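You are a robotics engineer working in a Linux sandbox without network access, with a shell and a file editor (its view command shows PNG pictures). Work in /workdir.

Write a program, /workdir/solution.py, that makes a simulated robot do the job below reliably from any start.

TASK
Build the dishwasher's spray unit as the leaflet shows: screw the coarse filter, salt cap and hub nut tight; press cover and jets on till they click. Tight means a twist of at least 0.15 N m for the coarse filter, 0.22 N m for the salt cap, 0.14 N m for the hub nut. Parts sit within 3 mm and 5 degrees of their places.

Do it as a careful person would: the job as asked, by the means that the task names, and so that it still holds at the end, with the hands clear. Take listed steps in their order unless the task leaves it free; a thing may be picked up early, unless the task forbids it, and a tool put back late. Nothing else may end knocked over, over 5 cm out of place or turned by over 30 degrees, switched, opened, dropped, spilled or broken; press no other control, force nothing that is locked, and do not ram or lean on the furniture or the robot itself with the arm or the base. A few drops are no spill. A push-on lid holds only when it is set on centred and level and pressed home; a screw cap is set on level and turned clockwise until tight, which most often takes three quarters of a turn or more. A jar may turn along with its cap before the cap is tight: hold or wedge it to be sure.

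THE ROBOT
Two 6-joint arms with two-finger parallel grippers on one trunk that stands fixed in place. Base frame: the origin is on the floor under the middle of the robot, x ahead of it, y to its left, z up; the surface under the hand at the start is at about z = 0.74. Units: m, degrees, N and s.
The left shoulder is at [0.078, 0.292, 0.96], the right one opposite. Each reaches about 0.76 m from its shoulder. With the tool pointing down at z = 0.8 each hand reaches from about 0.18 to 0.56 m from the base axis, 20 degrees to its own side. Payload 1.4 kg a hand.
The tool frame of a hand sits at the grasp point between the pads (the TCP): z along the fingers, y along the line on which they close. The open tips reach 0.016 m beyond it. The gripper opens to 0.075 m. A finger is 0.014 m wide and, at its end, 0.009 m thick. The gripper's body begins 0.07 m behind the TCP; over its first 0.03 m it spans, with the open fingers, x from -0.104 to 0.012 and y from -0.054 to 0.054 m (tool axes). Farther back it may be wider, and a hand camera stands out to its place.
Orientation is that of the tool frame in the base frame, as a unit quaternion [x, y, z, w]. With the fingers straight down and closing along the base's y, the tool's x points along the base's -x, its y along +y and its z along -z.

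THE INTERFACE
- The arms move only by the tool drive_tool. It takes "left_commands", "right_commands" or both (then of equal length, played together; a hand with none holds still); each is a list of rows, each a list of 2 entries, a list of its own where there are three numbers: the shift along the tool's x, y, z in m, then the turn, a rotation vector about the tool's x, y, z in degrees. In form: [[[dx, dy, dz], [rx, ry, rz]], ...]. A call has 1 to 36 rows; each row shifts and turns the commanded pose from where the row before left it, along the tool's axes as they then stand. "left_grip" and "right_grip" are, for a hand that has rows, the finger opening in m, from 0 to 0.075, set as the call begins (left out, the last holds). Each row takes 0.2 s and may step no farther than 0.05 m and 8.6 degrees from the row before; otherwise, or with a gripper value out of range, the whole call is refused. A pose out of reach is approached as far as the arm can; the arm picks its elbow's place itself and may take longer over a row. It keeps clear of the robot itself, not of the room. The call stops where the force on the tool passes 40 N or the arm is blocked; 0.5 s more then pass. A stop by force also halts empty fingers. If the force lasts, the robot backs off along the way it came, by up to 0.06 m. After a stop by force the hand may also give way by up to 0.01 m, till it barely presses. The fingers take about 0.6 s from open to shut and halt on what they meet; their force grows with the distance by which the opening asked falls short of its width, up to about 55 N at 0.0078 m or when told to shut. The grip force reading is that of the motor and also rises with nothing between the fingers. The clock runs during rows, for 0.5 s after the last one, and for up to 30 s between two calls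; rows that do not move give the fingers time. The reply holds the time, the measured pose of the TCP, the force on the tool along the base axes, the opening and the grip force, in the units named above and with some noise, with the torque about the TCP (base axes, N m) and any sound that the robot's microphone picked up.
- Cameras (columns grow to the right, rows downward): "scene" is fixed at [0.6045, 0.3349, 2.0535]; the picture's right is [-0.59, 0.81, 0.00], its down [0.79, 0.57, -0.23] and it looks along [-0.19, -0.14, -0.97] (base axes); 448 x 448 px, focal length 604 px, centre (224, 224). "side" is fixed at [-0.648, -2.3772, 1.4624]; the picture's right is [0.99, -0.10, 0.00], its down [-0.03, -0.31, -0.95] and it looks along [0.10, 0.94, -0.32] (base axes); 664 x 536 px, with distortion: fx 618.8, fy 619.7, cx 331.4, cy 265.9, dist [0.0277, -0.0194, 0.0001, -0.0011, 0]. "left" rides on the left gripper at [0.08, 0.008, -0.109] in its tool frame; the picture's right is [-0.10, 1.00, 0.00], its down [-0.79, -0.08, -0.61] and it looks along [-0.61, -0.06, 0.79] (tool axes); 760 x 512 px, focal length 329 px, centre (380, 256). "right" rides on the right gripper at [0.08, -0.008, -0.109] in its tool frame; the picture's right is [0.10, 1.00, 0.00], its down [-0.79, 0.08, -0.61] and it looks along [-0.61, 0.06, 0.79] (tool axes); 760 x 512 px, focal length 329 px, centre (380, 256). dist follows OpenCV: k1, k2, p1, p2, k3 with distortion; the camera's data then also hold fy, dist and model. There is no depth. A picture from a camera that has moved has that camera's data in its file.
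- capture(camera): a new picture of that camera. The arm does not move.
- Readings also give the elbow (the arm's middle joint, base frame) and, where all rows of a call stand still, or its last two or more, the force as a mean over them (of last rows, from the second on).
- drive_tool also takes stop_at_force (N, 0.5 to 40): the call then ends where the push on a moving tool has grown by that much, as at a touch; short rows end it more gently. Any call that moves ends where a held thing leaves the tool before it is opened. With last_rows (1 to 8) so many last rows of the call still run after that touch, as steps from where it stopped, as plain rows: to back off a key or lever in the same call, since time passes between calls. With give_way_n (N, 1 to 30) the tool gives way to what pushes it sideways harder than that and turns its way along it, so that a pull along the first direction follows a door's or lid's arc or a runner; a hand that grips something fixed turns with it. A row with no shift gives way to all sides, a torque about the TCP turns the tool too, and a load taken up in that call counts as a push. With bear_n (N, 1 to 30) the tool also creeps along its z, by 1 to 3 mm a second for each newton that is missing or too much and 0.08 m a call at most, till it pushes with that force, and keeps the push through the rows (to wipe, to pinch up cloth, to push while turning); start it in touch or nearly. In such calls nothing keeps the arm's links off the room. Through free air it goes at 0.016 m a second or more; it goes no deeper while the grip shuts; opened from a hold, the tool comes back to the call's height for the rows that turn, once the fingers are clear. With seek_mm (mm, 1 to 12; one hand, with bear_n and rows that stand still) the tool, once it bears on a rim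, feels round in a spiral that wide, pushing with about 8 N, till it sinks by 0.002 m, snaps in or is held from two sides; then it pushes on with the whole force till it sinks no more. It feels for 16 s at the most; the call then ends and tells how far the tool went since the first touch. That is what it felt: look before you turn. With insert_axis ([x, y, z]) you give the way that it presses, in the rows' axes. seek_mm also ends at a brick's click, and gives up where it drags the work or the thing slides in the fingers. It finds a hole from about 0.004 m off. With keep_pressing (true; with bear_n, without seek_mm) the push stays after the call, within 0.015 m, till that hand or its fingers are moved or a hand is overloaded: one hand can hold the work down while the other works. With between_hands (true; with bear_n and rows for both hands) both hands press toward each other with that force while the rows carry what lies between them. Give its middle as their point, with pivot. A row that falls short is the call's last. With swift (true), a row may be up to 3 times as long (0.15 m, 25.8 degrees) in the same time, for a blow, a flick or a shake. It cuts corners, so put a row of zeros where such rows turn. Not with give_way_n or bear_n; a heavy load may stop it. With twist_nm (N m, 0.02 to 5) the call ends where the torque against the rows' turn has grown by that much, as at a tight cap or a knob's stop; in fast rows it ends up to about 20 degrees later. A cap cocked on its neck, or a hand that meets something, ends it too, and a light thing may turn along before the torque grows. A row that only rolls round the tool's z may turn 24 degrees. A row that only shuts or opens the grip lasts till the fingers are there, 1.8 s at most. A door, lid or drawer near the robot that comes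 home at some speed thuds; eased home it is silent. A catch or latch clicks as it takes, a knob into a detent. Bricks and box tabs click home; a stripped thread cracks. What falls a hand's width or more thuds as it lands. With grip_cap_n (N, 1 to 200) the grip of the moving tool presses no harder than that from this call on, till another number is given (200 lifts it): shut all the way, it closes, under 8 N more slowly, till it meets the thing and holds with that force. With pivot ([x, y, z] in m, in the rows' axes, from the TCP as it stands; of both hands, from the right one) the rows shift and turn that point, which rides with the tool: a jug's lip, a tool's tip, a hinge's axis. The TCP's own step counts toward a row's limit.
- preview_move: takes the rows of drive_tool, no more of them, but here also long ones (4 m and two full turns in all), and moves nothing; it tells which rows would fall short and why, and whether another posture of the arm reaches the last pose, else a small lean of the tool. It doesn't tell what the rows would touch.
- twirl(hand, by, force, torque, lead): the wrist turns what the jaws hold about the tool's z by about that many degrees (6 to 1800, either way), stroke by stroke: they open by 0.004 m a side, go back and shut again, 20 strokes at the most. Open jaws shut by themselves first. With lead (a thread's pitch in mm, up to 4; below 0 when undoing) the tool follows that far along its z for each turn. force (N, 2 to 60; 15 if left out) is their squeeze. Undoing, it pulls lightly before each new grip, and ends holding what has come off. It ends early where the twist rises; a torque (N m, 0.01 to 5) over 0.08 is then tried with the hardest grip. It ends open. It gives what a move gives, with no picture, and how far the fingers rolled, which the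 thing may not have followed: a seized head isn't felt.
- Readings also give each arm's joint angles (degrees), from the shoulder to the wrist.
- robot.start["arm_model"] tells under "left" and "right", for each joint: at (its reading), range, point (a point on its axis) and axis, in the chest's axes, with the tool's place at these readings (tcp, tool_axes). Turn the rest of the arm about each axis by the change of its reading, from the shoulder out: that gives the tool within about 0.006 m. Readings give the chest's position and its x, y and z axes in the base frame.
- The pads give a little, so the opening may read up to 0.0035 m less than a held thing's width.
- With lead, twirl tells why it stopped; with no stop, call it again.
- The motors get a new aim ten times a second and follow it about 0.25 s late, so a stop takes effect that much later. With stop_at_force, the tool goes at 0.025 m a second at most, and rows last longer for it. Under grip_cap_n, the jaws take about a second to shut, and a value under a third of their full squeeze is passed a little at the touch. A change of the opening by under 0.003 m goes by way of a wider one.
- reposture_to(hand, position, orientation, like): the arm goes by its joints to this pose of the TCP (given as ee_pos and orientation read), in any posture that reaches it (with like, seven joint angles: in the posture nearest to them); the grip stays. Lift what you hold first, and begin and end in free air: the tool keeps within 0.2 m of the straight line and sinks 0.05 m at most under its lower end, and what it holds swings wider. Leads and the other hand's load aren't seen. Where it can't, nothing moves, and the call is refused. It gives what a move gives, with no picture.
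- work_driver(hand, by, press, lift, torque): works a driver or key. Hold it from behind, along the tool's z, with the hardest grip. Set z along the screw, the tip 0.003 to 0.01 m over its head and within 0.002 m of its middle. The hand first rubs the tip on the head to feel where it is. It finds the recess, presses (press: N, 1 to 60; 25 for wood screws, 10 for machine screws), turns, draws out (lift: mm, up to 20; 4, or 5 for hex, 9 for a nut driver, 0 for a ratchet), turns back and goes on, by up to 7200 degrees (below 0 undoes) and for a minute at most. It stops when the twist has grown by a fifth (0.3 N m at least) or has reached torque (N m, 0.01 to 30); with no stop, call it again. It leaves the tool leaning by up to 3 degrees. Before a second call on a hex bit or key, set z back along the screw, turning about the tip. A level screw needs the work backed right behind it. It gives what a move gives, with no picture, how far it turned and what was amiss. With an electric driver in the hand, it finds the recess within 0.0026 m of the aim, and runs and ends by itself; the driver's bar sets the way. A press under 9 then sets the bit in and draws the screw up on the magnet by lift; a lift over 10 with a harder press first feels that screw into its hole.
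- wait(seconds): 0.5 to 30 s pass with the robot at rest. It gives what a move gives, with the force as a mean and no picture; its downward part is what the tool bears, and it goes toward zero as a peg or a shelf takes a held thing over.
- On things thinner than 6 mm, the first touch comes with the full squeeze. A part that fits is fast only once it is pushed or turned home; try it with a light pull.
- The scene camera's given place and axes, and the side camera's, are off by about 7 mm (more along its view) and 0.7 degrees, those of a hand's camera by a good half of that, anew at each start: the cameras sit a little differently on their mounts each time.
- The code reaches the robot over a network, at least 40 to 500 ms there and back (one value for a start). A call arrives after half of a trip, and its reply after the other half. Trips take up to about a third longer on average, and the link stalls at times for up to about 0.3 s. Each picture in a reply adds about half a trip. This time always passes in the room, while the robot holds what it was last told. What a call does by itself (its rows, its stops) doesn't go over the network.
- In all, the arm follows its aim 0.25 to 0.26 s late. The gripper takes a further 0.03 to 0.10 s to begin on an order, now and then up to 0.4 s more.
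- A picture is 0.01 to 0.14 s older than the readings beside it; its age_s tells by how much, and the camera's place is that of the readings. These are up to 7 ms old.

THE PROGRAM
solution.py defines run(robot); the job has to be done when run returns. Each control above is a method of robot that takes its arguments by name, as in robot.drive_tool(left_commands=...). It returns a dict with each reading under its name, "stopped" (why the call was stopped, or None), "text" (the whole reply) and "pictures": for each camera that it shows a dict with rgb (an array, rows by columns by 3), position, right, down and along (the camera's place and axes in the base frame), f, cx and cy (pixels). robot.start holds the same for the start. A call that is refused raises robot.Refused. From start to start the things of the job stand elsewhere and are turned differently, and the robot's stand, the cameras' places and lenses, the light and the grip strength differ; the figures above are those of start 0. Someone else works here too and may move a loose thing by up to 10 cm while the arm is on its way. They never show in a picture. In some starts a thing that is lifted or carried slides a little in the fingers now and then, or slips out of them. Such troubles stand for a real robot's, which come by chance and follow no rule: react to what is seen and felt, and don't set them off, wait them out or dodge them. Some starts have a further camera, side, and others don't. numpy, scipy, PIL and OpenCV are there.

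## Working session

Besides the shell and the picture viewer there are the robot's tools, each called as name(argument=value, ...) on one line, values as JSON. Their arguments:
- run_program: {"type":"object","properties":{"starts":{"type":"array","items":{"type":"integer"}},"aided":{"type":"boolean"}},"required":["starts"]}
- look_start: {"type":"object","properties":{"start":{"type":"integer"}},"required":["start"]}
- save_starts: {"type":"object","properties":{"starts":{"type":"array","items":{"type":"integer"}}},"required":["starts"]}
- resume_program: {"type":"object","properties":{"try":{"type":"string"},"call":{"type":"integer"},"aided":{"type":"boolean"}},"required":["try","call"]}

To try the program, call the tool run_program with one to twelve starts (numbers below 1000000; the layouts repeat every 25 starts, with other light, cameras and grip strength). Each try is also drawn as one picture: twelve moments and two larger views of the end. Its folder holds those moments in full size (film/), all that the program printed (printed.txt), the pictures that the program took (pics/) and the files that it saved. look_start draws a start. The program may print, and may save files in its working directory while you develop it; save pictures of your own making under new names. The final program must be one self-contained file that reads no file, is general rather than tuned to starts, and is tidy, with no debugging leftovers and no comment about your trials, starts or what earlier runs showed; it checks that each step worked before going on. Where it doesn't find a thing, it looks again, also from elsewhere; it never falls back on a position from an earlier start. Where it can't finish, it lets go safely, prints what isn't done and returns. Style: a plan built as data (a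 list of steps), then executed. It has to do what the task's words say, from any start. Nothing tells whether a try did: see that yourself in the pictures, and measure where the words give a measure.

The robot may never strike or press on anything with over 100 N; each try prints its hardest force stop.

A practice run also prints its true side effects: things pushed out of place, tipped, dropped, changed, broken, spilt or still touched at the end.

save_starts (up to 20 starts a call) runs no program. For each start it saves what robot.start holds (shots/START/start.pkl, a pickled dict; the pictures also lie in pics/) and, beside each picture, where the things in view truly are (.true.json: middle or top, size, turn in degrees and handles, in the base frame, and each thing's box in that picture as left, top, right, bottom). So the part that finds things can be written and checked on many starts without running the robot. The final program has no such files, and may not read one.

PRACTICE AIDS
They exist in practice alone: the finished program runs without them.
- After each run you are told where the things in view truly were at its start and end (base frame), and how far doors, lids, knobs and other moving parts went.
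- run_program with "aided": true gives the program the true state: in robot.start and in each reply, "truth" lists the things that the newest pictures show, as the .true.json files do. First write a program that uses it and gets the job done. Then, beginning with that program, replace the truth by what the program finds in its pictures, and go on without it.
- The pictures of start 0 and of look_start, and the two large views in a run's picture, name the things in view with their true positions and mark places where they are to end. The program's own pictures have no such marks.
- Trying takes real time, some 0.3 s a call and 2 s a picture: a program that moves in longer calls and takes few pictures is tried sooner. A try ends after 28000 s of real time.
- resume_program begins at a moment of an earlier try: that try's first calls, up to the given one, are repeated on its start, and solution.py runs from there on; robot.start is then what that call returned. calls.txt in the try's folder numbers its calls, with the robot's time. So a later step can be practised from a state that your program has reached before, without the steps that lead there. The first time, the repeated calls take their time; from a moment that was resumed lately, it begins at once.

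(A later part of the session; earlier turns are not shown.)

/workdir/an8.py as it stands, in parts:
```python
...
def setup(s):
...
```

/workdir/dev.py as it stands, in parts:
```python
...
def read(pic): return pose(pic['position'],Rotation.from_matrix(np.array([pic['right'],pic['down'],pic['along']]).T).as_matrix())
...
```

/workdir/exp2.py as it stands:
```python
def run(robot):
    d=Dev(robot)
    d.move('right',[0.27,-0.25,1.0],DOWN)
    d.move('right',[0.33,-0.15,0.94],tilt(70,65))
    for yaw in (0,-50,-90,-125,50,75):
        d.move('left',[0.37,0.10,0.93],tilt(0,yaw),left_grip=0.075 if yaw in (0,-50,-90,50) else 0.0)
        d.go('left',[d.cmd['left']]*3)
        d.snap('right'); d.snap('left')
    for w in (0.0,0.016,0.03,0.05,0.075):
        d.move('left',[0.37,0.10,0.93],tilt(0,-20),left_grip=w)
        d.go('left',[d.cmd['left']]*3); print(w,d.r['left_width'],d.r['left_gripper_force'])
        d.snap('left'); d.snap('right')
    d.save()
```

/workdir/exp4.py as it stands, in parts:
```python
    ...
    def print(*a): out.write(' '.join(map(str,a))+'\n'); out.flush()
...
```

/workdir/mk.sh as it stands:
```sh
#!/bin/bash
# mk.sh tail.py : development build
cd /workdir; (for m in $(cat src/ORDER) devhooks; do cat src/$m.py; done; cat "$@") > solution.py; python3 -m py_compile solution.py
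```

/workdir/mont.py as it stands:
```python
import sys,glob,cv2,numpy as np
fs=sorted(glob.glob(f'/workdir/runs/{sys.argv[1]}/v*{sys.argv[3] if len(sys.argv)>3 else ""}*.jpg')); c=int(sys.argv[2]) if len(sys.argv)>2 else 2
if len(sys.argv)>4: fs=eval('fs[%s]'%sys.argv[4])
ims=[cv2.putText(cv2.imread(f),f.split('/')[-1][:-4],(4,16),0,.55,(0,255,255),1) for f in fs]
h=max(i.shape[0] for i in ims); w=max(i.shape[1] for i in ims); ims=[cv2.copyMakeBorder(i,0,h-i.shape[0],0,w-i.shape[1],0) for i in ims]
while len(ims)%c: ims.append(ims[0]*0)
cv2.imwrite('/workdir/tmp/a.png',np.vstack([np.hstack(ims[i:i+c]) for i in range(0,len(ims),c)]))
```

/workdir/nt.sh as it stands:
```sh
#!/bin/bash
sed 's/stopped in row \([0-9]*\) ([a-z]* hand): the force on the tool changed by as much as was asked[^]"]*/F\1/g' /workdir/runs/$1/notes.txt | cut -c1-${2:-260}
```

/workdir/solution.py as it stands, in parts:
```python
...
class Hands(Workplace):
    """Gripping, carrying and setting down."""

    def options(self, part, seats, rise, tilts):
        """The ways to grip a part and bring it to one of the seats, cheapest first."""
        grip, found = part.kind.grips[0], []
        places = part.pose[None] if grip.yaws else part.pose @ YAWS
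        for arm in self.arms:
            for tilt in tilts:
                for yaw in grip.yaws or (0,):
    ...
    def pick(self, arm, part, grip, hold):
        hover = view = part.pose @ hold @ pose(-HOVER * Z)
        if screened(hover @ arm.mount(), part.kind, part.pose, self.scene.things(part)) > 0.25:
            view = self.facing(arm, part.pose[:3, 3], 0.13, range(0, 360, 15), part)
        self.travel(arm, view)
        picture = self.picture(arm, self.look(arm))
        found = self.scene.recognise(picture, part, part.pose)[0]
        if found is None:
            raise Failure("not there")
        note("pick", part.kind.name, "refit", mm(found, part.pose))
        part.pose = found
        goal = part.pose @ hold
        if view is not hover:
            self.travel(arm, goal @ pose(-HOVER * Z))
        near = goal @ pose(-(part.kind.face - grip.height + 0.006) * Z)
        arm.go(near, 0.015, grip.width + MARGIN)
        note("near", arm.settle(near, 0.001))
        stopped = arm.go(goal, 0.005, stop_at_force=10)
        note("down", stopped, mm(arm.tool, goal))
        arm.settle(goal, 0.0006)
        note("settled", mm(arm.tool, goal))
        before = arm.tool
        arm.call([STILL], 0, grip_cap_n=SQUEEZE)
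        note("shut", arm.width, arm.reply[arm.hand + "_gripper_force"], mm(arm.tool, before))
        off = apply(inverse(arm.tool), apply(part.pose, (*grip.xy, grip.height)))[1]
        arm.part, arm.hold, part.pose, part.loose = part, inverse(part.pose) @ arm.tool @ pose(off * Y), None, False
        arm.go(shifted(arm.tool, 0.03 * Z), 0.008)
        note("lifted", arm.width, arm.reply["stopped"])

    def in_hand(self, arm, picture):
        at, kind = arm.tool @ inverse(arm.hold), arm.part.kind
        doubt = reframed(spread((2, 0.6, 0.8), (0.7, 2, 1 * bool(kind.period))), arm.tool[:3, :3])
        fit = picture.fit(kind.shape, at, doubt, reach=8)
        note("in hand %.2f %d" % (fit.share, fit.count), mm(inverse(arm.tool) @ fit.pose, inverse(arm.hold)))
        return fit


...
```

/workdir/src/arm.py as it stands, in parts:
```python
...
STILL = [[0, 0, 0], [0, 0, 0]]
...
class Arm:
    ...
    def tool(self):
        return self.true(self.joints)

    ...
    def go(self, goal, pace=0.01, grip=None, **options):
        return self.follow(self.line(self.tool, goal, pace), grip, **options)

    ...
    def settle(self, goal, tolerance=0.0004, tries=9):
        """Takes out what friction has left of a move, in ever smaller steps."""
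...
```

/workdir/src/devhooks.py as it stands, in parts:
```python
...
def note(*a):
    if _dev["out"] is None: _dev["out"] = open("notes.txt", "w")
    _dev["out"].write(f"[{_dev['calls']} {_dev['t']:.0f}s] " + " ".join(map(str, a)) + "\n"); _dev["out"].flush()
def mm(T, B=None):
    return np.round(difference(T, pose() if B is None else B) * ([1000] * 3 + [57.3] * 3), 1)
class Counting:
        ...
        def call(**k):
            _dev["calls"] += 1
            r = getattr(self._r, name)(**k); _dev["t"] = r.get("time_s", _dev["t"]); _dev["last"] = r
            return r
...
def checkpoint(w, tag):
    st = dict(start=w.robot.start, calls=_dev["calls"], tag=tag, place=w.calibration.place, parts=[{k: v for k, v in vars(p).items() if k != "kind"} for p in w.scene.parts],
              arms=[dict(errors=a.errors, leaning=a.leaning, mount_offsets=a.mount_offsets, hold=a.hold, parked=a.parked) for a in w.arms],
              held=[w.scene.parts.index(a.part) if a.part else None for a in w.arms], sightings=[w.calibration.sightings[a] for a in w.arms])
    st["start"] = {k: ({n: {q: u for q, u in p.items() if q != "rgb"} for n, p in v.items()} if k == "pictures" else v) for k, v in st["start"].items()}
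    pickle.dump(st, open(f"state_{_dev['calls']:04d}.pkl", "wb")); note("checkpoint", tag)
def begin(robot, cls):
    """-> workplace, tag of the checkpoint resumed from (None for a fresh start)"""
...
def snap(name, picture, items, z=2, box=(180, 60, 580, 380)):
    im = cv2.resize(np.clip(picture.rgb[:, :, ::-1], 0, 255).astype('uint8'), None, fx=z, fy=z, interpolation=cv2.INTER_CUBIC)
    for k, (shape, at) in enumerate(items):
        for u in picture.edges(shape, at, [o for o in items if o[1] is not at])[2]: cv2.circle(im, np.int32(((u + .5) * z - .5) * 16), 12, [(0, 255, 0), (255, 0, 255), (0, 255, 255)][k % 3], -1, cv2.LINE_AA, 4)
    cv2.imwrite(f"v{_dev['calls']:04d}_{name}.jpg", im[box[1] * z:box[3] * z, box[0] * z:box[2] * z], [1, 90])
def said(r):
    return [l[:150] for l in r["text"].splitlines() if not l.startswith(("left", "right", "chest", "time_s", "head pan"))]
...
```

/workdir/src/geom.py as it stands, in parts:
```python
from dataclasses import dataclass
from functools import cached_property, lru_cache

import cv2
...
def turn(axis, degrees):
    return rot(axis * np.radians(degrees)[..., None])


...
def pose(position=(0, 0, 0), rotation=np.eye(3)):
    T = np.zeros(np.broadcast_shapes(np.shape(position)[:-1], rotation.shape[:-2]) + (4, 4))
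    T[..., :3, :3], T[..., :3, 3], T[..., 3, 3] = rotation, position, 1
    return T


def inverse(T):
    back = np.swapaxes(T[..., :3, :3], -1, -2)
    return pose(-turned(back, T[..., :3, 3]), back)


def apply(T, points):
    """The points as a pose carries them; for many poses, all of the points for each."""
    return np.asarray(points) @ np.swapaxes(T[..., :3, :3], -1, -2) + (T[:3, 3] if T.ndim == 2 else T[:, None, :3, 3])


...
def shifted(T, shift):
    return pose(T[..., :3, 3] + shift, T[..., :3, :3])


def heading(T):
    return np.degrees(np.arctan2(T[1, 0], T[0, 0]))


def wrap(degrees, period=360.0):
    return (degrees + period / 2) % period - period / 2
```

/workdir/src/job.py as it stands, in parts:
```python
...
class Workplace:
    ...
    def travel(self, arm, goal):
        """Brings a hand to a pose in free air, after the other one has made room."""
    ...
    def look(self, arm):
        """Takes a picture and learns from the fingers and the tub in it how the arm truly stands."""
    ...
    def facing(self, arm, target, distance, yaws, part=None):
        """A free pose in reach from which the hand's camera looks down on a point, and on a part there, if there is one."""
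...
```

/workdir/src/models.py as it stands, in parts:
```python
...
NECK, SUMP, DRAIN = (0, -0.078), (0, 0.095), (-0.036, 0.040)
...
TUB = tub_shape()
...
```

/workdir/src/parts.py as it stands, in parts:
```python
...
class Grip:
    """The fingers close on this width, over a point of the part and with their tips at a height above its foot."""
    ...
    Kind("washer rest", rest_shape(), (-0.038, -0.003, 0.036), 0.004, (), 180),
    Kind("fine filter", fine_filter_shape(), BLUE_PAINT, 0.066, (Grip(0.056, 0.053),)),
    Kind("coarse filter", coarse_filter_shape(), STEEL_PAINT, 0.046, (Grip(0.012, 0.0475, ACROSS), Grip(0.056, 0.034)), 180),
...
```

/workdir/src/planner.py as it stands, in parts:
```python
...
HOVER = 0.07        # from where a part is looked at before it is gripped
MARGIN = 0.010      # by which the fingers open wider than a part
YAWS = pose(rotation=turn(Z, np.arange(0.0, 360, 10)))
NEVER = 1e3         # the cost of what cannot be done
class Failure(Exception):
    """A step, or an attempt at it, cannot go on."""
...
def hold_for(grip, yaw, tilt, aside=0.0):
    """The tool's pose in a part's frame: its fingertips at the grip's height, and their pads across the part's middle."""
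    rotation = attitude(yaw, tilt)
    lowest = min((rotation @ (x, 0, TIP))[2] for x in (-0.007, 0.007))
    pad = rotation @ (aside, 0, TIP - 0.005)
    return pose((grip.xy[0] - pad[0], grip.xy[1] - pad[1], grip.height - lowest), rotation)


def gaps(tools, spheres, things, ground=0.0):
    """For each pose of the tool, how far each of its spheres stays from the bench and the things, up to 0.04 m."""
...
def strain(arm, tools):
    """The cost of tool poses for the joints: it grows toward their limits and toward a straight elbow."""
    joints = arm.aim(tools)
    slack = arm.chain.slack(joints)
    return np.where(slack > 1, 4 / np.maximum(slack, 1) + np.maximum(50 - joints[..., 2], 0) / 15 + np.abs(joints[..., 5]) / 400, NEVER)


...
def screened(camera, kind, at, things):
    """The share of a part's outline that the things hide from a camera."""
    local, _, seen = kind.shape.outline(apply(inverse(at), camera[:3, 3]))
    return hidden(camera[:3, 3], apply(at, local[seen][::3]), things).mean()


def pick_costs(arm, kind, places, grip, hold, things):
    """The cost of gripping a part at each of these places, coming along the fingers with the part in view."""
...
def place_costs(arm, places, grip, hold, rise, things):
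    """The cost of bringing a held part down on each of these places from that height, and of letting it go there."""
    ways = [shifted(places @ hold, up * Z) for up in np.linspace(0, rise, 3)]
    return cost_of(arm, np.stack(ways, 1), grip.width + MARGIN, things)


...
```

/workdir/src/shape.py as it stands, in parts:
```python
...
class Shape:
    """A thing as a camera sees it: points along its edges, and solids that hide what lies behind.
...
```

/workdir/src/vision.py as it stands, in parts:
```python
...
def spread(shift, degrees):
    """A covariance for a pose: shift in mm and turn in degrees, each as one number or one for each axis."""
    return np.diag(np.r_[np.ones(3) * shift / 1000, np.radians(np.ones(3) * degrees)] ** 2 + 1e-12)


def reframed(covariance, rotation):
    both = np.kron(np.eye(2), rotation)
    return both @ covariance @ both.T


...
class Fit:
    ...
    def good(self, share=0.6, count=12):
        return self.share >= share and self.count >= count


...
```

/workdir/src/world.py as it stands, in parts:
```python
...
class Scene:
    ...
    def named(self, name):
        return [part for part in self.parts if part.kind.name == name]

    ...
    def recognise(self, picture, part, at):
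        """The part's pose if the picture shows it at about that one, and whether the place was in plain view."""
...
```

View /workdir/tmp/a.png

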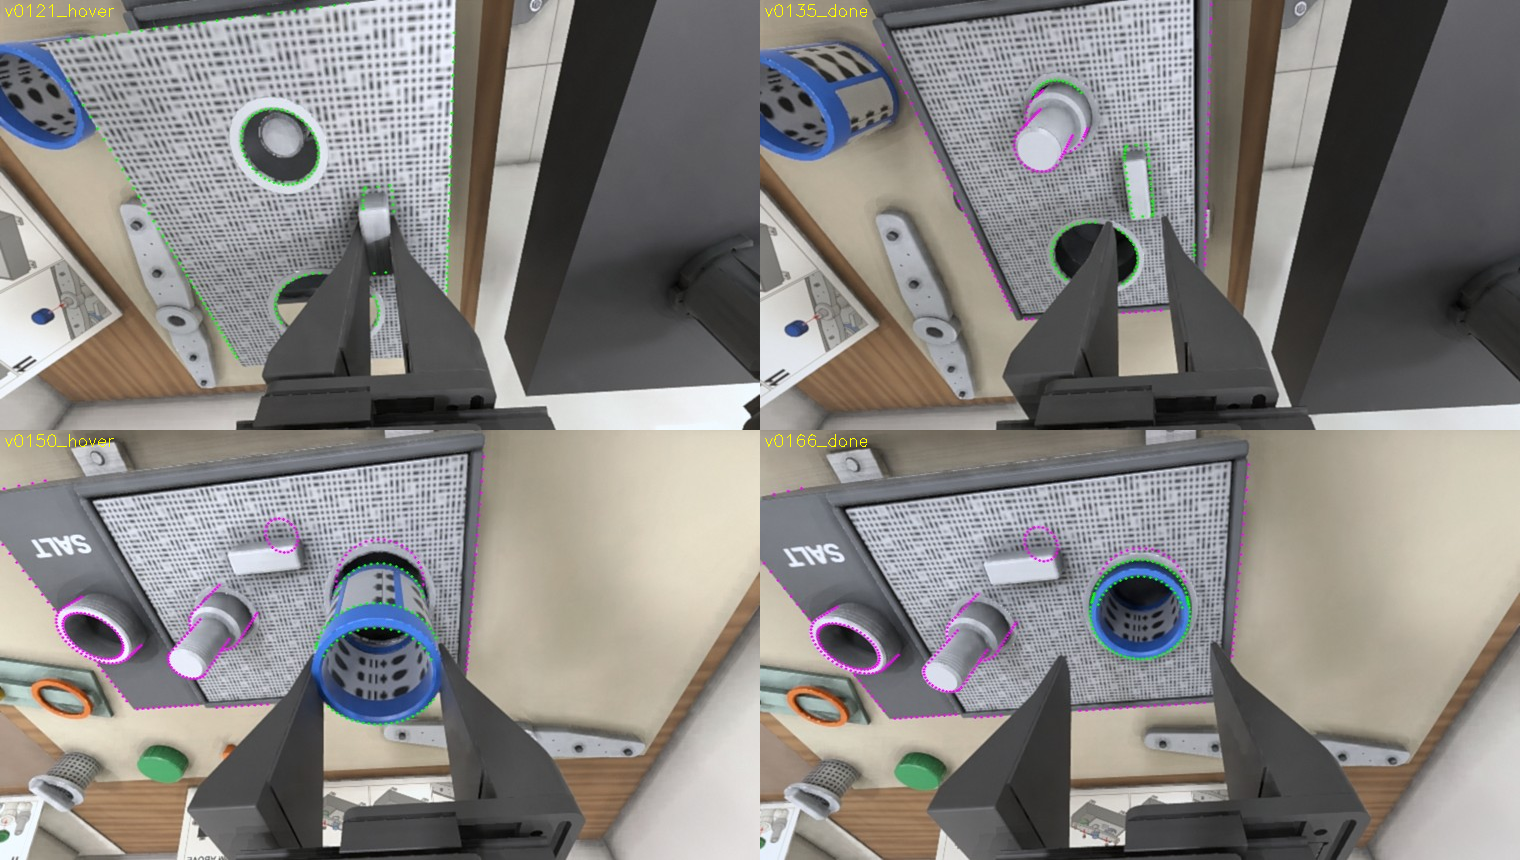

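```bash
cd /workdir && cat > src/skills.py <<'EOF'


# ---------------------------------------------------------------- choosing how to carry a part

@dataclass
class Carry:
    """One arm takes a part from where it lies (turned as in source) to a target, holding it so."""
    cost: float
    arm: Arm
    grip: Grip
    hold: np.ndarray
    source: np.ndarray = None
    target: np.ndarray = None


def holds(arms, grips, tilts):
    """All ways to hold a part, the plainest first."""
    found = [Carry(abs(tilt) / 5 + 2 * k, arm, grip, hold_for(grip, yaw, tilt))
             for k, grip in enumerate(grips) for tilt in tilts for yaw in grip.yaws or (0,) for arm in arms]
    return sorted(found, key=lambda carry: carry.cost)


def taking(carry, part, things):
    """The carry with the best way to pick the part up."""
    sources = part.pose[None] if carry.grip.yaws else part.pose @ YAWS
    costs = pick_costs(carry.arm, part.kind, sources, carry.grip, carry.hold, things)
    return replace(carry, cost=carry.cost + costs.min(), source=sources[costs.argmin()])


def leaving(carry, targets, rise, things):
    """The carry with the best of these places to bring the part down on."""
    costs = place_costs(carry.arm, targets, carry.grip, carry.hold, rise, things)
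    return replace(carry, cost=carry.cost + costs.min(), target=targets[costs.argmin()])


def cheapest(carries, complete, count=1):
    """The cheapest possible ones of some carries, given in the order of their own cost, once each is completed."""
    found = []
    for carry in carries:
        if len(found) >= count and carry.cost > found[count - 1].cost:
            break
        found = sorted(found + [done for done in [complete(carry)] if done.cost < NEVER], key=lambda done: done.cost)
    return found[:count]


def relay(part, fetches, mounts, things):
    """The best of the fetches, with a free place on the bench from which one of the mounts can take the part."""
    spots = pose(np.stack(np.meshgrid(np.arange(-0.08, 0.26, 0.02), np.arange(-0.36, 0.37, 0.02), 0), -1).reshape(-1, 3))
    places = spots[:, None] @ YAWS[::2]
    sample = places if part.kind.radius > 0.05 else places[:, :1]
    room = gaps(sample.reshape(-1, 4, 4), part.kind.spheres, things + [BENCH_EDGE], -1).min(1).reshape(len(spots), -1)
    crowding = 5 * (1 - room / 0.04) + NEVER * (room < 0.012)
    best = None
    for fetch, mount in product(fetches, mounts):
        def total(leave, take):
            return leave + (take if mount.grip.yaws else take.min(1, keepdims=True)) + crowding[rows]
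        rows = np.flatnonzero(crowding.min(1) < NEVER)
        rows = rows[np.argsort(total(strain(fetch.arm, places[rows] @ fetch.hold), strain(mount.arm, places[rows] @ mount.hold)).min(1))[:10]]
        near = places[rows].reshape(-1, 4, 4)
        costs = total(place_costs(fetch.arm, near, fetch.grip, fetch.hold, 0.05, things).reshape(len(rows), -1),
                      pick_costs(mount.arm, part.kind, near, mount.grip, mount.hold, things).reshape(len(rows), -1))
        if costs.min() + fetch.cost + mount.cost < (best.cost if best else NEVER):
            best = replace(fetch, cost=costs.min() + fetch.cost + mount.cost, target=near[costs.argmin()])
    return best


# ---------------------------------------------------------------- gripping and setting down

SQUEEZE = 35   # N


class Hands(Workplace):
    """Gripping, carrying and setting down."""

    def plan(self, part, seats, rise, tilts):
        """How to bring a part to one of its seats, or else to a place from where that is easier."""
        things, others = self.scene.things(), self.scene.things(part)
        mounts = cheapest(holds(self.arms, part.kind.grips[:1], tilts), lambda carry: leaving(carry, seats, rise, others), 8)
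        direct = cheapest(mounts, lambda carry: taking(carry, part, things))
        if direct and direct[0].cost < mounts[0].cost + 8:
            return direct[0], True
        fetches = cheapest(holds(self.arms, part.kind.grips, (0, 10, -10, 20, -20, 30, 40)), lambda carry: taking(carry, part, things), 3)
        fetch = relay(part, fetches, mounts[:2], others)
        if direct and (fetch is None or direct[0].cost < fetch.cost + 4):
            return direct[0], True
        if fetch is None:
            raise Failure("no hand can take it")
        return fetch, False

    def pick(self, part, carry):
        arm, grip, hold, part.pose = carry.arm, carry.grip, carry.hold, carry.source
        hover = view = part.pose @ hold @ pose(-HOVER * Z)
        if screened(hover @ arm.mount(), part.kind, part.pose, self.scene.things(part)) > 0.25:
            view = self.facing(arm, part.pose[:3, 3], 0.13, range(0, 360, 15), part)
        self.travel(arm, view)
        picture = self.picture(arm, self.look(arm))
        found = self.scene.recognise(picture, part, part.pose)[0]
        if found is None:
            raise Failure("not there")
        note("pick", part.kind.name, "refit", mm(found, part.pose))
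        part.pose = found
        goal = part.pose @ hold
        if view is not hover:
            self.travel(arm, goal @ pose(-HOVER * Z))
        near = goal @ pose(-(part.kind.face - grip.height + 0.006) * Z)
        arm.go(near, 0.015, grip.width + MARGIN)
        arm.settle(near, 0.001)
        stopped = arm.go(goal, 0.005, stop_at_force=10)
        arm.settle(goal, 0.0006)
        note("down", stopped, mm(arm.tool, goal))
        before = arm.tool
        arm.call([STILL], 0, grip_cap_n=SQUEEZE)
        note("shut", arm.width, arm.reply[arm.hand + "_gripper_force"], mm(arm.tool, before))
        off = apply(inverse(arm.tool), apply(part.pose, (*grip.xy, grip.height)))[1]
        arm.part, arm.hold, part.pose, part.loose = part, inverse(part.pose) @ arm.tool @ pose(off * Y), None, False
        arm.go(shifted(arm.tool, 0.03 * Z), 0.008)
        note("lifted", arm.width, arm.reply["stopped"])

    def in_hand(self, arm, picture):
        at, kind = arm.tool @ inverse(arm.hold), arm.part.kind
        doubt = reframed(spread((2, 0.6, 0.8), (0.7, 2, 1 * bool(kind.period))), arm.tool[:3, :3])
        fit = picture.fit(kind.shape, at, doubt, reach=8)
        note("in hand %.2f %d" % (fit.share, fit.count), mm(inverse(arm.tool) @ fit.pose, inverse(arm.hold)))
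        return fit

    def lay_aside(self, carry):
        arm, part = carry.arm, carry.arm.part
        self.travel(arm, shifted(carry.target, 0.03 * Z) @ arm.hold)
        arm.go(shifted(carry.target, -0.012 * Z) @ arm.hold, 0.005, stop_at_force=6)
        note("aside", said(arm.reply), mm(arm.tool @ inverse(arm.hold), carry.target))
        there = arm.tool @ inverse(arm.hold)
        arm.call([STILL], carry.grip.width + MARGIN)
        part.pose, part.loose, arm.part = pose(there[:3, 3] * (1, 1, 0), turn(Z, heading(there))), True, None
        arm.go(arm.tool @ pose(-0.04 * Z), 0.01)
EOF
python3 - <<'EOF'
s=open('/workdir/src/geom.py').read()
s=s.replace("from dataclasses import dataclass\nfrom functools import cached_property, lru_cache\n","from dataclasses import dataclass, replace\nfrom functools import cached_property, lru_cache\nfrom itertools import product\n")
open('/workdir/src/geom.py','w').write(s)
s=open('/workdir/src/models.py').read()
s=s.replace("AREA = ","BENCH_EDGE = Shape(boxes=[((-0.5, -1, -0.1), (-0.125, 1, 0.1))]), pose()\nAREA = ")
open('/workdir/src/models.py','w').write(s)
s=open('/workdir/src/parts.py').read()
s=s.replace("Grip(0.056, 0.053)","Grip(0.056, 0.057)")
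open('/workdir/src/parts.py','w').write(s)
EOF
cat > exp6.py <<'EOF'
STEPS=[('coarse filter',SUMP,0.086,range(0,360,10))]
def run(robot):
    w,tag=begin(robot,Hands)
    for name,xy,rim,yaws in STEPS:
        part=w.scene.named(name)[0]
        if not part.loose: continue
        seats=pose((*xy,rim-0.008))@(YAWS if yaws is None else pose(rotation=turn(Z,np.array(yaws,float))))
        for _ in range(2):
            t=time.process_time(); carry,direct=w.plan(part,seats,0.06,(0,)); arm,grip,seat=carry.arm,carry.grip,carry.target
            note('=====',name,direct,carry.cost,arm.hand,mm(seat),time.process_time()-t)
            w.pick(part,carry)
            if direct: break
            w.lay_aside(carry)
        at=lambda z:pose((*xy,z),seat[:3,:3])@arm.hold
        foot=lambda:mm(arm.tool@inverse(arm.hold),pose((*xy,0),seat[:3,:3]))
        w.travel(arm,at(rim+0.008))
        pic=w.picture(arm,w.look(arm)); fit=w.in_hand(arm,pic); snap('hover',pic,[(part.kind.shape,fit.pose),(TUB,pose())],1,(0,0,760,430))
        if fit.good(): arm.hold=inverse(fit.pose)@arm.tool
        note(arm.settle(at(rim+0.002)),foot())
        for F in (8,10):
            arm.go(shifted(arm.tool,-0.07*Z),0.004,stop_at_force=F); note(F,said(arm.reply),foot(),arm.width,arm.reply[arm.hand+'_wrist_force'])
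        pic=w.picture(arm,w.look(arm)); snap('in',pic,[(part.kind.shape,arm.tool@inverse(arm.hold)),(TUB,pose())],1,(0,0,760,430))
        checkpoint(w,'coarse in'); note(arm.joints)
EOF
./mk.sh exp6.py;  echo /workdir/runs/021_start2/state_0166.pkl > tmp/resume.txt
```

```text
(no output)
```

resume_program(try="021_start2", call=166)

```text
start 2: the program crashed; ended at 313 s after 1 calls; force stops 0; side effects: none; picture: runs/022_start2/film.png
truly, at the start (base frame, m): drain valve middle [0.325, -0.035, 0.751], turned 83.0 degrees; mesh plate middle [0.348, 0.451, 0.749], turned -80.0 degrees; fine filter middle [0.469, 0.171, 0.773], turned -165.0 degrees; salt seal middle [0.415, -0.057, 0.756], turned -106.0 degrees; bearing washer middle [0.394, -0.128, 0.757], turned -106.0 degrees; spray arm middle [0.525, 0.412, 0.749], turned 79.0 degrees; pump cover middle [0.319, 0.061, 0.748], turned 5.0 degrees; coarse filter middle [0.532, -0.132, 0.768], turned 3.0 degrees; salt cap middle [0.533, -0.016, 0.75], turned 79.0 degrees; hub nut middle [0.315, -0.161, 0.749], turned 168.0 degrees; orange jet middle [0.521, 0.075, 0.748], turned -19.0 degrees; white jet middle [0.417, -0.182, 0.746], turned -5.0 degrees; white jet middle [0.242, -0.15, 0.746], turned 67.0 degrees; crumb catcher middle [0.26, -0.225, 0.765], turned -90.0 degrees; trap body middle [0.368, -0.275, 0.779], turned 80.0 degrees; washer rest middle [0.406, -0.087, 0.747], turned -106.0 degrees
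truly, at the end (base frame, m): mesh plate middle [0.31, 0.236, 0.824], turned -90.0 degrees; fine filter middle [0.31, 0.281, 0.793], turned -145.0 degrees; salt seal middle [0.415, -0.057, 0.756], turned -106.0 degrees; bearing washer middle [0.394, -0.128, 0.757], turned -106.0 degrees; spray arm middle [0.525, 0.412, 0.749], turned 79.0 degrees; coarse filter middle [0.532, -0.132, 0.768], turned 3.0 degrees; salt cap middle [0.533, -0.016, 0.75], turned 79.0 degrees; hub nut middle [0.315, -0.161, 0.749], turned 168.0 degrees; orange jet middle [0.521, 0.075, 0.748], turned -19.0 degrees; white jet middle [0.417, -0.182, 0.746], turned -5.0 degrees; white jet middle [0.242, -0.15, 0.746], turned 67.0 degrees; trap bottom middle [0.26, -0.315, 0.768], turned -78.0 degrees; trap body middle [0.368, -0.275, 0.779], turned 80.0 degrees; crumb catcher middle [0.26, -0.225, 0.765], turned -90.0 degrees; cone washer middle [0.485, -0.375, 0.752], turned -90.0 degrees; large seal middle [0.485, -0.29, 0.758], turned -90.0 degrees
Traceback (most recent call last):
  File "solution.py", line 1403, in run
    t=time.process_time(); carry,direct=w.plan(part,seats,0.06,(0,)); arm,grip,seat=carry.arm,carry.grip,carry.target
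                                        ~~~~~~^^^^^^^^^^^^^^^^^^^^^^
  File "solution.py", line 1293, in plan
    fetch = relay(part, fetches, mounts[:2], others)
  File "solution.py", line 1268, in relay
    rows = rows[np.argsort(total(strain(fetch.arm, places[rows] @ fetch.hold), strain(mount.arm, places[rows] @ mount.hold)).min(1))[:10]]
                                 ~~~~~~^^^^^^^^^^^^^^^^^^^^^^^^^^^^^^^^^^^^^^
  File "solution.py", line 999, in strain
    joints = arm.aim(tools)
  File "solution.py", line 769, in aim
    joints = self.chain.solve(inverse(self.stand) @ T)
  File "solution.py", line 687, in solve
    rotation, wrist = turn(swivel, -swing) @ rotation, points[0] + turned(turn(swivel, -swing), wrist)
                      ~~~~^^^^^^^^^^^^^^^^
  File "solution.py", line 29, in turn
    return rot(axis * np.radians(degrees)[..., None])
  File "solution.py", line 25, in rot
    return Rotation.from_rotvec(np.array(vector, float)).as_matrix()
           ~~~~~~~~~~~~~~~~~~~~^^^^^^^^^^^^^^^^^^^^^^^^^
  File "scipy/spatial/transform/_rotation.pyx", line 1280, in scipy.spatial.transform._rotation.Rotation.from_rotvec
ValueError: Expected `rot_vec` to have shape (3,) or (N, 3), got (211, 18, 3)
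```

```bash
cd /workdir && ./nt.sh 022_start2; python3 mont.py 022_start2 2
```

```text
sed: can't read /workdir/runs/022_start2/notes.txt: No such file or directory
Traceback (most recent call last):
  File "/workdir/mont.py", line 5, in <module>
    h=max(i.shape[0] for i in ims); w=max(i.shape[1] for i in ims); ims=[cv2.copyMakeBorder(i,0,h-i.shape[0],0,w-i.shape[1],0) for i in ims]
ValueError: max() iterable argument is empty
```

```bash
cd /workdir && python3 - <<'EOF'
s=open('/workdir/src/geom.py').read()
s=s.replace("return Rotation.from_rotvec(np.array(vector, float)).as_matrix()","return Rotation.from_rotvec(np.array(vector, float).reshape(-1, 3)).as_matrix().reshape(np.shape(vector) + (3,))")
open('/workdir/src/geom.py','w').write(s)
EOF
cat > an14.py <<'EOF'
from an8 import *
arms,S=setup(2); w=Hands.__new__(Hands); w.arms,w.scene=arms,S
t=time.process_time(); c,direct=w.plan(S.named('coarse filter')[0],pose((*SUMP,.078))@YAWS,.06,(0,)); print(direct,c.cost,c.arm.hand,mm(c.source),mm(c.target),time.process_time()-t)
EOF
python3 an14.py && ./mk.sh exp6.py
```

```text
False 5.495645358528638 right [ 222. -317.    0.    0.    0.    3.] [ -60. -180.    0.    0.    0.   80.] 3.801252632
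```

resume_program(try="021_start2", call=166)

```text
start 2: the program ran to its end; ended at 399 s after 43 calls; force stops 0; side effects: sp coarse is still touched; picture: runs/023_start2/film.png
truly, at the start (base frame, m): drain valve middle [0.325, -0.035, 0.751], turned 83.0 degrees; mesh plate middle [0.348, 0.451, 0.749], turned -80.0 degrees; fine filter middle [0.469, 0.171, 0.773], turned -165.0 degrees; salt seal middle [0.415, -0.057, 0.756], turned -106.0 degrees; bearing washer middle [0.394, -0.128, 0.757], turned -106.0 degrees; spray arm middle [0.525, 0.412, 0.749], turned 79.0 degrees; pump cover middle [0.319, 0.061, 0.748], turned 5.0 degrees; coarse filter middle [0.532, -0.132, 0.768], turned 3.0 degrees; salt cap middle [0.533, -0.016, 0.75], turned 79.0 degrees; hub nut middle [0.315, -0.161, 0.749], turned 168.0 degrees; orange jet middle [0.521, 0.075, 0.748], turned -19.0 degrees; white jet middle [0.417, -0.182, 0.746], turned -5.0 degrees; white jet middle [0.242, -0.15, 0.746], turned 67.0 degrees; crumb catcher middle [0.26, -0.225, 0.765], turned -90.0 degrees; trap body middle [0.368, -0.275, 0.779], turned 80.0 degrees; washer rest middle [0.406, -0.087, 0.747], turned -106.0 degrees
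truly, at the end (base frame, m): mesh plate middle [0.31, 0.236, 0.824], turned -90.0 degrees; fine filter middle [0.31, 0.28, 0.793], turned -145.0 degrees; salt seal middle [0.415, -0.057, 0.756], turned -106.0 degrees; bearing washer middle [0.394, -0.128, 0.757], turned -106.0 degrees; spray arm middle [0.525, 0.412, 0.749], turned 79.0 degrees; coarse filter middle [0.31, 0.28, 0.817], turned -180.0 degrees; salt cap middle [0.533, -0.016, 0.75], turned 79.0 degrees; hub nut middle [0.315, -0.161, 0.749], turned 168.0 degrees; orange jet middle [0.521, 0.075, 0.748], turned -19.0 degrees; white jet middle [0.417, -0.182, 0.746], turned -5.0 degrees; white jet middle [0.242, -0.15, 0.746], turned 67.0 degrees; trap bottom middle [0.26, -0.315, 0.768], turned -78.0 degrees; trap body middle [0.368, -0.275, 0.779], turned 80.0 degrees; crumb catcher middle [0.26, -0.225, 0.765], turned -90.0 degrees; cone washer middle [0.485, -0.375, 0.752], turned -90.0 degrees; large seal middle [0.485, -0.29, 0.758], turned -90.0 degrees
```

```bash
cd /workdir && ./nt.sh 023_start2; python3 mont.py 023_start2 2
```

```text
[167 313s] ===== coarse filter False 5.083914142892493 right [ -40. -200.    0.    0.    0.   80.] 4.020232853
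[171 325s] look right tub 0.00 0 [0. 0. 0. 0. 0. 0.]
[171 325s] pick coarse filter refit [-1.7  1.5  0.   0.  -0.   0.1]
[180 335s] down None [-0.2 -0.5 -0.5  0.1  0.2  0. ]
[181 337s] shut 0.011 30.7 [ 0.5 -0.1 -0.2  0.  -0.3 -0. ]
[182 339s] lifted 0.011 None
[184 348s] aside ["F11"] [ 1.6 -0.2 -0.3 -0.1 -0.3  0.1]
[186 351s] ===== coarse filter True 2.7103970899797467 left [  0.  95.  78.   0.   0. 180.] 0.07867285800000001
[193 368s] look left tub 0.14 1 [-0.  -0.2 -0.   0.1 -0.   0. ]
[193 368s] pick coarse filter refit [-2.1 -2.1  0.  -0.  -0.   0.3]
[198 374s] down None [0.5 0.  0.4 0.1 0.2 0.1]
[199 376s] shut 0.0112 31.1 [-0.7 -0.7 -0.2  0.1 -0.2 -0. ]
[200 378s] lifted 0.0112 None
[203 387s] look left tub 0.93 215 [-0.1  0.2 -0.   0.1  0.   0.1]
[203 387s] in hand 0.85 84 [ 0.4  0.  -0.8 -0.2 -0.1  0.1]
[205 390s] 0.0002744190941995938 [-0.2  0.3 87.5  0.1  0.   0.1]
[206 395s] 8 ["F18"] [ 0.5 -0.3 49.8 -0.2 -0.1 -0. ] 0.0112 [0.8, -0.2, 0.5]
[207 397s] 10 ["F9"] [ 0.3 -0.3 49.8 -0.2 -0.1 -0. ] 0.0112 [2.0, -0.2, 0.7]
[209 398s] look left tub 0.88 170 [-0.5 -0.2 -0.2 -0.   0.2  0. ]
[209 398s] checkpoint coarse in
[209 398s] [  2.51  11.45 122.48  44.73  87.71   4.03]
```

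```bash
cd /workdir && cat > exp9.py <<'EOF'
def run(robot):
    w,tag=begin(robot,Hands); arm=w.arms[0]
    foot=lambda:mm(arm.tool@inverse(arm.hold),pose((*SUMP,0),turn(Z,heading(arm.tool@inverse(arm.hold)))))[:5]
    total=0
    for stroke in range(4):
        arm.go(shifted(arm.tool,-0.006*Z),0.004); note('loaded',foot(),arm.reply['left_wrist_force'])
        while arm.joints[5]>-88:
            h=heading(arm.tool)
            arm.call([[[0,0,0],[0,0,5]]]*6,twist_nm=0.25); total-=wrap(heading(arm.tool)-h)
            note('%.0f'%total,said(arm.reply),foot(),arm.reply['left_wrist_force'],arm.reply['left_moment'],arm.width,'j6 %.0f'%arm.joints[5])
            if arm.reply['stopped']: checkpoint(w,'tight?'); return
        T=arm.tool; arm.go(shifted(T,0.005*Z),0.004); arm.call([STILL],0.024); note('opened',foot())
        back=T@pose(rotation=turn(Z,-180.)); mid=T@pose(rotation=turn(Z,-90.))
        arm.go(shifted(T,0.016*Z),0.008); arm.go(shifted(mid,0.016*Z),0.03); arm.go(shifted(back,0.016*Z),0.03); arm.settle(shifted(back,0.016*Z),0.001)
        arm.go(back,0.005,stop_at_force=8); arm.settle(back,0.0006); arm.call([STILL],0); note('regripped',arm.width,foot())
EOF
./mk.sh exp9.py;  echo /workdir/runs/023_start2/state_0209.pkl > tmp/resume.txt
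```

```text
(no output)
```

resume_program(try="023_start2", call=209)

```text
start 2: the program ran to its end; ended at 546 s after 88 calls; force stops 1, the hardest at 46 N; side effects: sp fine is still touched; picture: runs/024_start2/film.png
truly, at the start (base frame, m): drain valve middle [0.325, -0.035, 0.751], turned 83.0 degrees; mesh plate middle [0.348, 0.451, 0.749], turned -80.0 degrees; fine filter middle [0.469, 0.171, 0.773], turned -165.0 degrees; salt seal middle [0.415, -0.057, 0.756], turned -106.0 degrees; bearing washer middle [0.394, -0.128, 0.757], turned -106.0 degrees; spray arm middle [0.525, 0.412, 0.749], turned 79.0 degrees; pump cover middle [0.319, 0.061, 0.748], turned 5.0 degrees; coarse filter middle [0.532, -0.132, 0.768], turned 3.0 degrees; salt cap middle [0.533, -0.016, 0.75], turned 79.0 degrees; hub nut middle [0.315, -0.161, 0.749], turned 168.0 degrees; orange jet middle [0.521, 0.075, 0.748], turned -19.0 degrees; white jet middle [0.417, -0.182, 0.746], turned -5.0 degrees; white jet middle [0.242, -0.15, 0.746], turned 67.0 degrees; crumb catcher middle [0.26, -0.225, 0.765], turned -90.0 degrees; trap body middle [0.368, -0.275, 0.779], turned 80.0 degrees; washer rest middle [0.406, -0.087, 0.747], turned -106.0 degrees
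truly, at the end (base frame, m): mesh plate middle [0.311, 0.235, 0.825], turned -90.0 degrees; fine filter middle [0.311, 0.281, 0.794], turned 116.0 degrees; salt seal middle [0.415, -0.057, 0.756], turned -106.0 degrees; bearing washer middle [0.394, -0.128, 0.757], turned -106.0 degrees; spray arm middle [0.525, 0.412, 0.749], turned 79.0 degrees; coarse filter middle [0.538, -0.202, 0.766], turned -71.0 degrees; salt cap middle [0.533, -0.016, 0.75], turned 79.0 degrees; hub nut middle [0.315, -0.161, 0.749], turned 168.0 degrees; orange jet middle [0.521, 0.075, 0.748], turned -19.0 degrees; white jet middle [0.417, -0.182, 0.746], turned -5.0 degrees; trap body middle [0.368, -0.275, 0.779], turned 80.0 degrees; crumb catcher middle [0.26, -0.225, 0.765], turned -90.0 degrees; trap bottom middle [0.26, -0.315, 0.768], turned -78.0 degrees; large seal middle [0.485, -0.29, 0.758], turned -90.0 degrees; washer rest middle [0.406, -0.087, 0.747], turned -106.0 degrees; cone washer middle [0.485, -0.375, 0.752], turned -90.0 degrees
```

```bash
cd /workdir && ./nt.sh 024_start2
```

```text
[211 396s] loaded [ 1.6  0.2 28.   0.  -0.3] [0.3, -0.5, 4.9]
[212 398s] 29 [] [ 3.8  5.9 28.4  0.7 -0.6] [1.2, 0.8, 4.0] [-0.06, -0.09, 0.03] 0.0 j6 -21
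[213 400s] 59 [] [10.3  6.3 28.5  0.7 -1.8] [-0.6, 0.7, 4.3] [-0.12, -0.06, 0.06] 0.0 j6 -47
[214 401s] 89 [] [17.3  3.3 28.7 -0.1 -2.7] [1.6, -1.1, 5.4] [-0.1, 0.07, 0.07] 0.0 j6 -75
[215 403s] 120 [] [16.7 -2.3 28.8 -1.  -2.4] [-0.9, -0.9, 5.3] [-0.13, 0.04, 0.12] 0.0 j6 -105
[217 406s] opened [ 3.8  0.4 29.4 -0.6  0.1]
[232 433s] regripped 0.0 [ 25.3 -14.8  40.7  -3.2  -4.1]
[233 434s] loaded [ 26.1 -14.3  39.8  -3.1  -4.3] [-2.0, 0.4, 11.6]
[234 436s] 148 ['stops so far: 1, the hardest at 46 N'] [ 23.6 -12.   39.5  -2.7  -4.2] [-3.6, 1.0, 9.1] [0.03, -0.06, 0.0] 0.0003 j6 31
[235 438s] 179 ['stops so far: 1, the hardest at 46 N'] [22.6 -7.9 39.8 -1.9 -4.2] [-2.5, 1.0, 7.1] [0.01, -0.06, 0.06] 0.0 j6 5
[236 440s] 208 ['stops so far: 1, the hardest at 46 N'] [21.9 -3.5 39.5 -1.  -3.7] [-0.1, -0.3, 8.0] [0.0, 0.04, 0.04] 0.0 j6 -20
[237 442s] 238 ['stops so far: 1, the hardest at 46 N'] [22.4  1.3 39.4 -0.1 -4. ] [-0.9, 0.5, 7.7] [0.07, 0.01, 0.06] 0.0 j6 -46
[238 443s] 268 ['stops so far: 1, the hardest at 46 N'] [23.2  4.3 38.9  0.2 -3.8] [-3.7, 0.3, 8.5] [-0.01, -0.05, 0.13] 0.0 j6 -74
[239 445s] 298 ['stops so far: 1, the hardest at 46 N'] [22.8  6.9 39.2  0.8 -3.7] [-4.1, 1.6, 10.9] [0.06, 0.05, 0.05] 0.0 j6 -104
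[241 448s] opened [22.3  5.1 40.1  0.4 -3.7]
[249 466s] regripped 0.0 [26.8  4.5 40.7  1.2 -4.4]
[250 467s] loaded [28.   4.2 39.8  1.2 -4.9] [0.8, 1.6, 9.4]
[251 469s] 327 ['stops so far: 1, the hardest at 46 N'] [26.2  3.4 39.9  0.9 -5. ] [-0.4, 0.0, 6.4] [-0.01, 0.01, 0.04] 0.0 j6 32
[252 471s] 357 ['stops so far: 1, the hardest at 46 N'] [25.1  5.5 39.8  1.1 -5. ] [-2.8, 0.9, 6.6] [-0.04, -0.04, 0.07] 0.0 j6 6
[253 473s] 387 ['stops so far: 1, the hardest at 46 N'] [26.9  8.8 40.4  1.7 -5.1] [1.4, -0.7, 4.9] [0.05, 0.04, 0.05] 0.0 j6 -19
[254 475s] 417 ['stops so far: 1, the hardest at 46 N'] [30.8 10.9 40.7  1.8 -5.8] [1.5, -1.7, 5.3] [-0.08, 0.03, 0.05] 0.0 j6 -46
[255 477s] 447 ['stops so far: 1, the hardest at 46 N'] [34.2 11.  41.   2.1 -6. ] [-0.9, -0.9, 5.8] [0.0, 0.0, 0.07] 0.0 j6 -73
[256 479s] 478 ['stops so far: 1, the hardest at 46 N'] [37.5 10.  41.3  1.9 -6.4] [0.5, -1.6, 5.6] [0.0, 0.06, 0.05] 0.0 j6 -104
[258 481s] opened [34.1 10.2 42.6  1.9 -5.9]
[273 506s] regripped 0.0 [32.1  9.2 41.2  2.8 -5.7]
[274 507s] loaded [32.8  9.3 40.6  2.7 -6. ] [-0.2, -0.1, 9.2]
[275 509s] 507 ['stops so far: 1, the hardest at 46 N'] [34.8  7.4 40.8  2.1 -6.6] [-0.7, -0.3, 6.0] [-0.02, 0.08, 0.04] 0.0 j6 32
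[276 511s] 537 ['stops so far: 1, the hardest at 46 N'] [37.1  5.6 41.2  1.6 -7.1] [0.3, -0.6, 3.6] [-0.07, 0.07, 0.03] 0.0 j6 6
[277 513s] 567 ['stops so far: 1, the hardest at 46 N'] [40.3  3.1 41.5  1.1 -7.4] [3.2, -0.7, 6.7] [-0.09, 0.11, 0.06] 0.0 j6 -19
[278 514s] 597 ['stops so far: 1, the hardest at 46 N'] [42.9  1.6 41.9  0.6 -8. ] [0.9, -3.7, 7.5] [-0.01, 0.09, 0.09] 0.0 j6 -45
[279 516s] 628 ['stops so far: 1, the hardest at 46 N'] [44.6  0.5 41.7  0.5 -7.9] [1.5, -1.2, 1.5] [-0.01, 0.04, 0.07] 0.0 j6 -73
[280 518s] 657 ['stops so far: 1, the hardest at 46 N'] [44.3 10.6 35.2  2.6 -7.3] [0.9, -0.6, 0.7] [0.0, -0.03, 0.03] 0.0 j6 -103
[282 520s] opened [51.8 10.3 43.5  2.4 -9.1]
[297 546s] regripped 0.0 [33.5 12.8 35.5  4.1 -5.9]
```

```bash
cd /workdir && grep -n "seek_mm\|twirl\|bear_n" exp*.py | cut -c1-260; grep -h -i "twirl\|rolled\|seek\|felt" runs/00*/notes.txt runs/00*/printed.txt runs/01[01]*/notes.txt 2>/dev/null | cut -c1-420 | sort | uniq | head -12
```

```text
exp3.py:22:    show('bear10',dz(0,15,bear_n=10)); show('still',dz(0,1,3)); d.snap(h)
exp3.py:23:    show('bear25',dz(0,15,bear_n=25)); show('still',dz(0,1,3)); d.snap(h)
exp3.py:25:    show('bear3',dz(0,25,bear_n=3)); show('still',dz(0,1,3))
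exp3.py:26:    show('seek',dz(0,3,bear_n=10,seek_mm=4)); show('still',dz(0,1,3))
exp3.py:29:    show('twirl',robot.twirl(hand='left',by=200,force=15,lead=3,torque=.2)); show('still',dz(0,1,3))
     ['fingers rolled: 0.0', 'strokes: 0', 'stopped: the jaws are shut, and hold nothing']
seek 66.4 [321.1 104.7 828.4] rot [ 0.81 -0.97 -0.65] F [-0.3, -1.0, 10.2] [-1.13, -0.33, 9.41] M [-0.01, 0.04, 0.01] [43.2, 26.1, 0.0, 108.3, 45.3, 91.2, -47.5] None
twirl 75.3 [319.8 106.2 927.4] rot [ 0.57 -0.24 -0.  ] F [0.2, 0.0, -0.1] [-0.28, 0.14, -0.56] M [0.0, -0.04, 0.0] [42.7, 18.8, 0.0, 94.7, 66.8, 90.6, -47.3] the jaws are shut, and hold nothing
```

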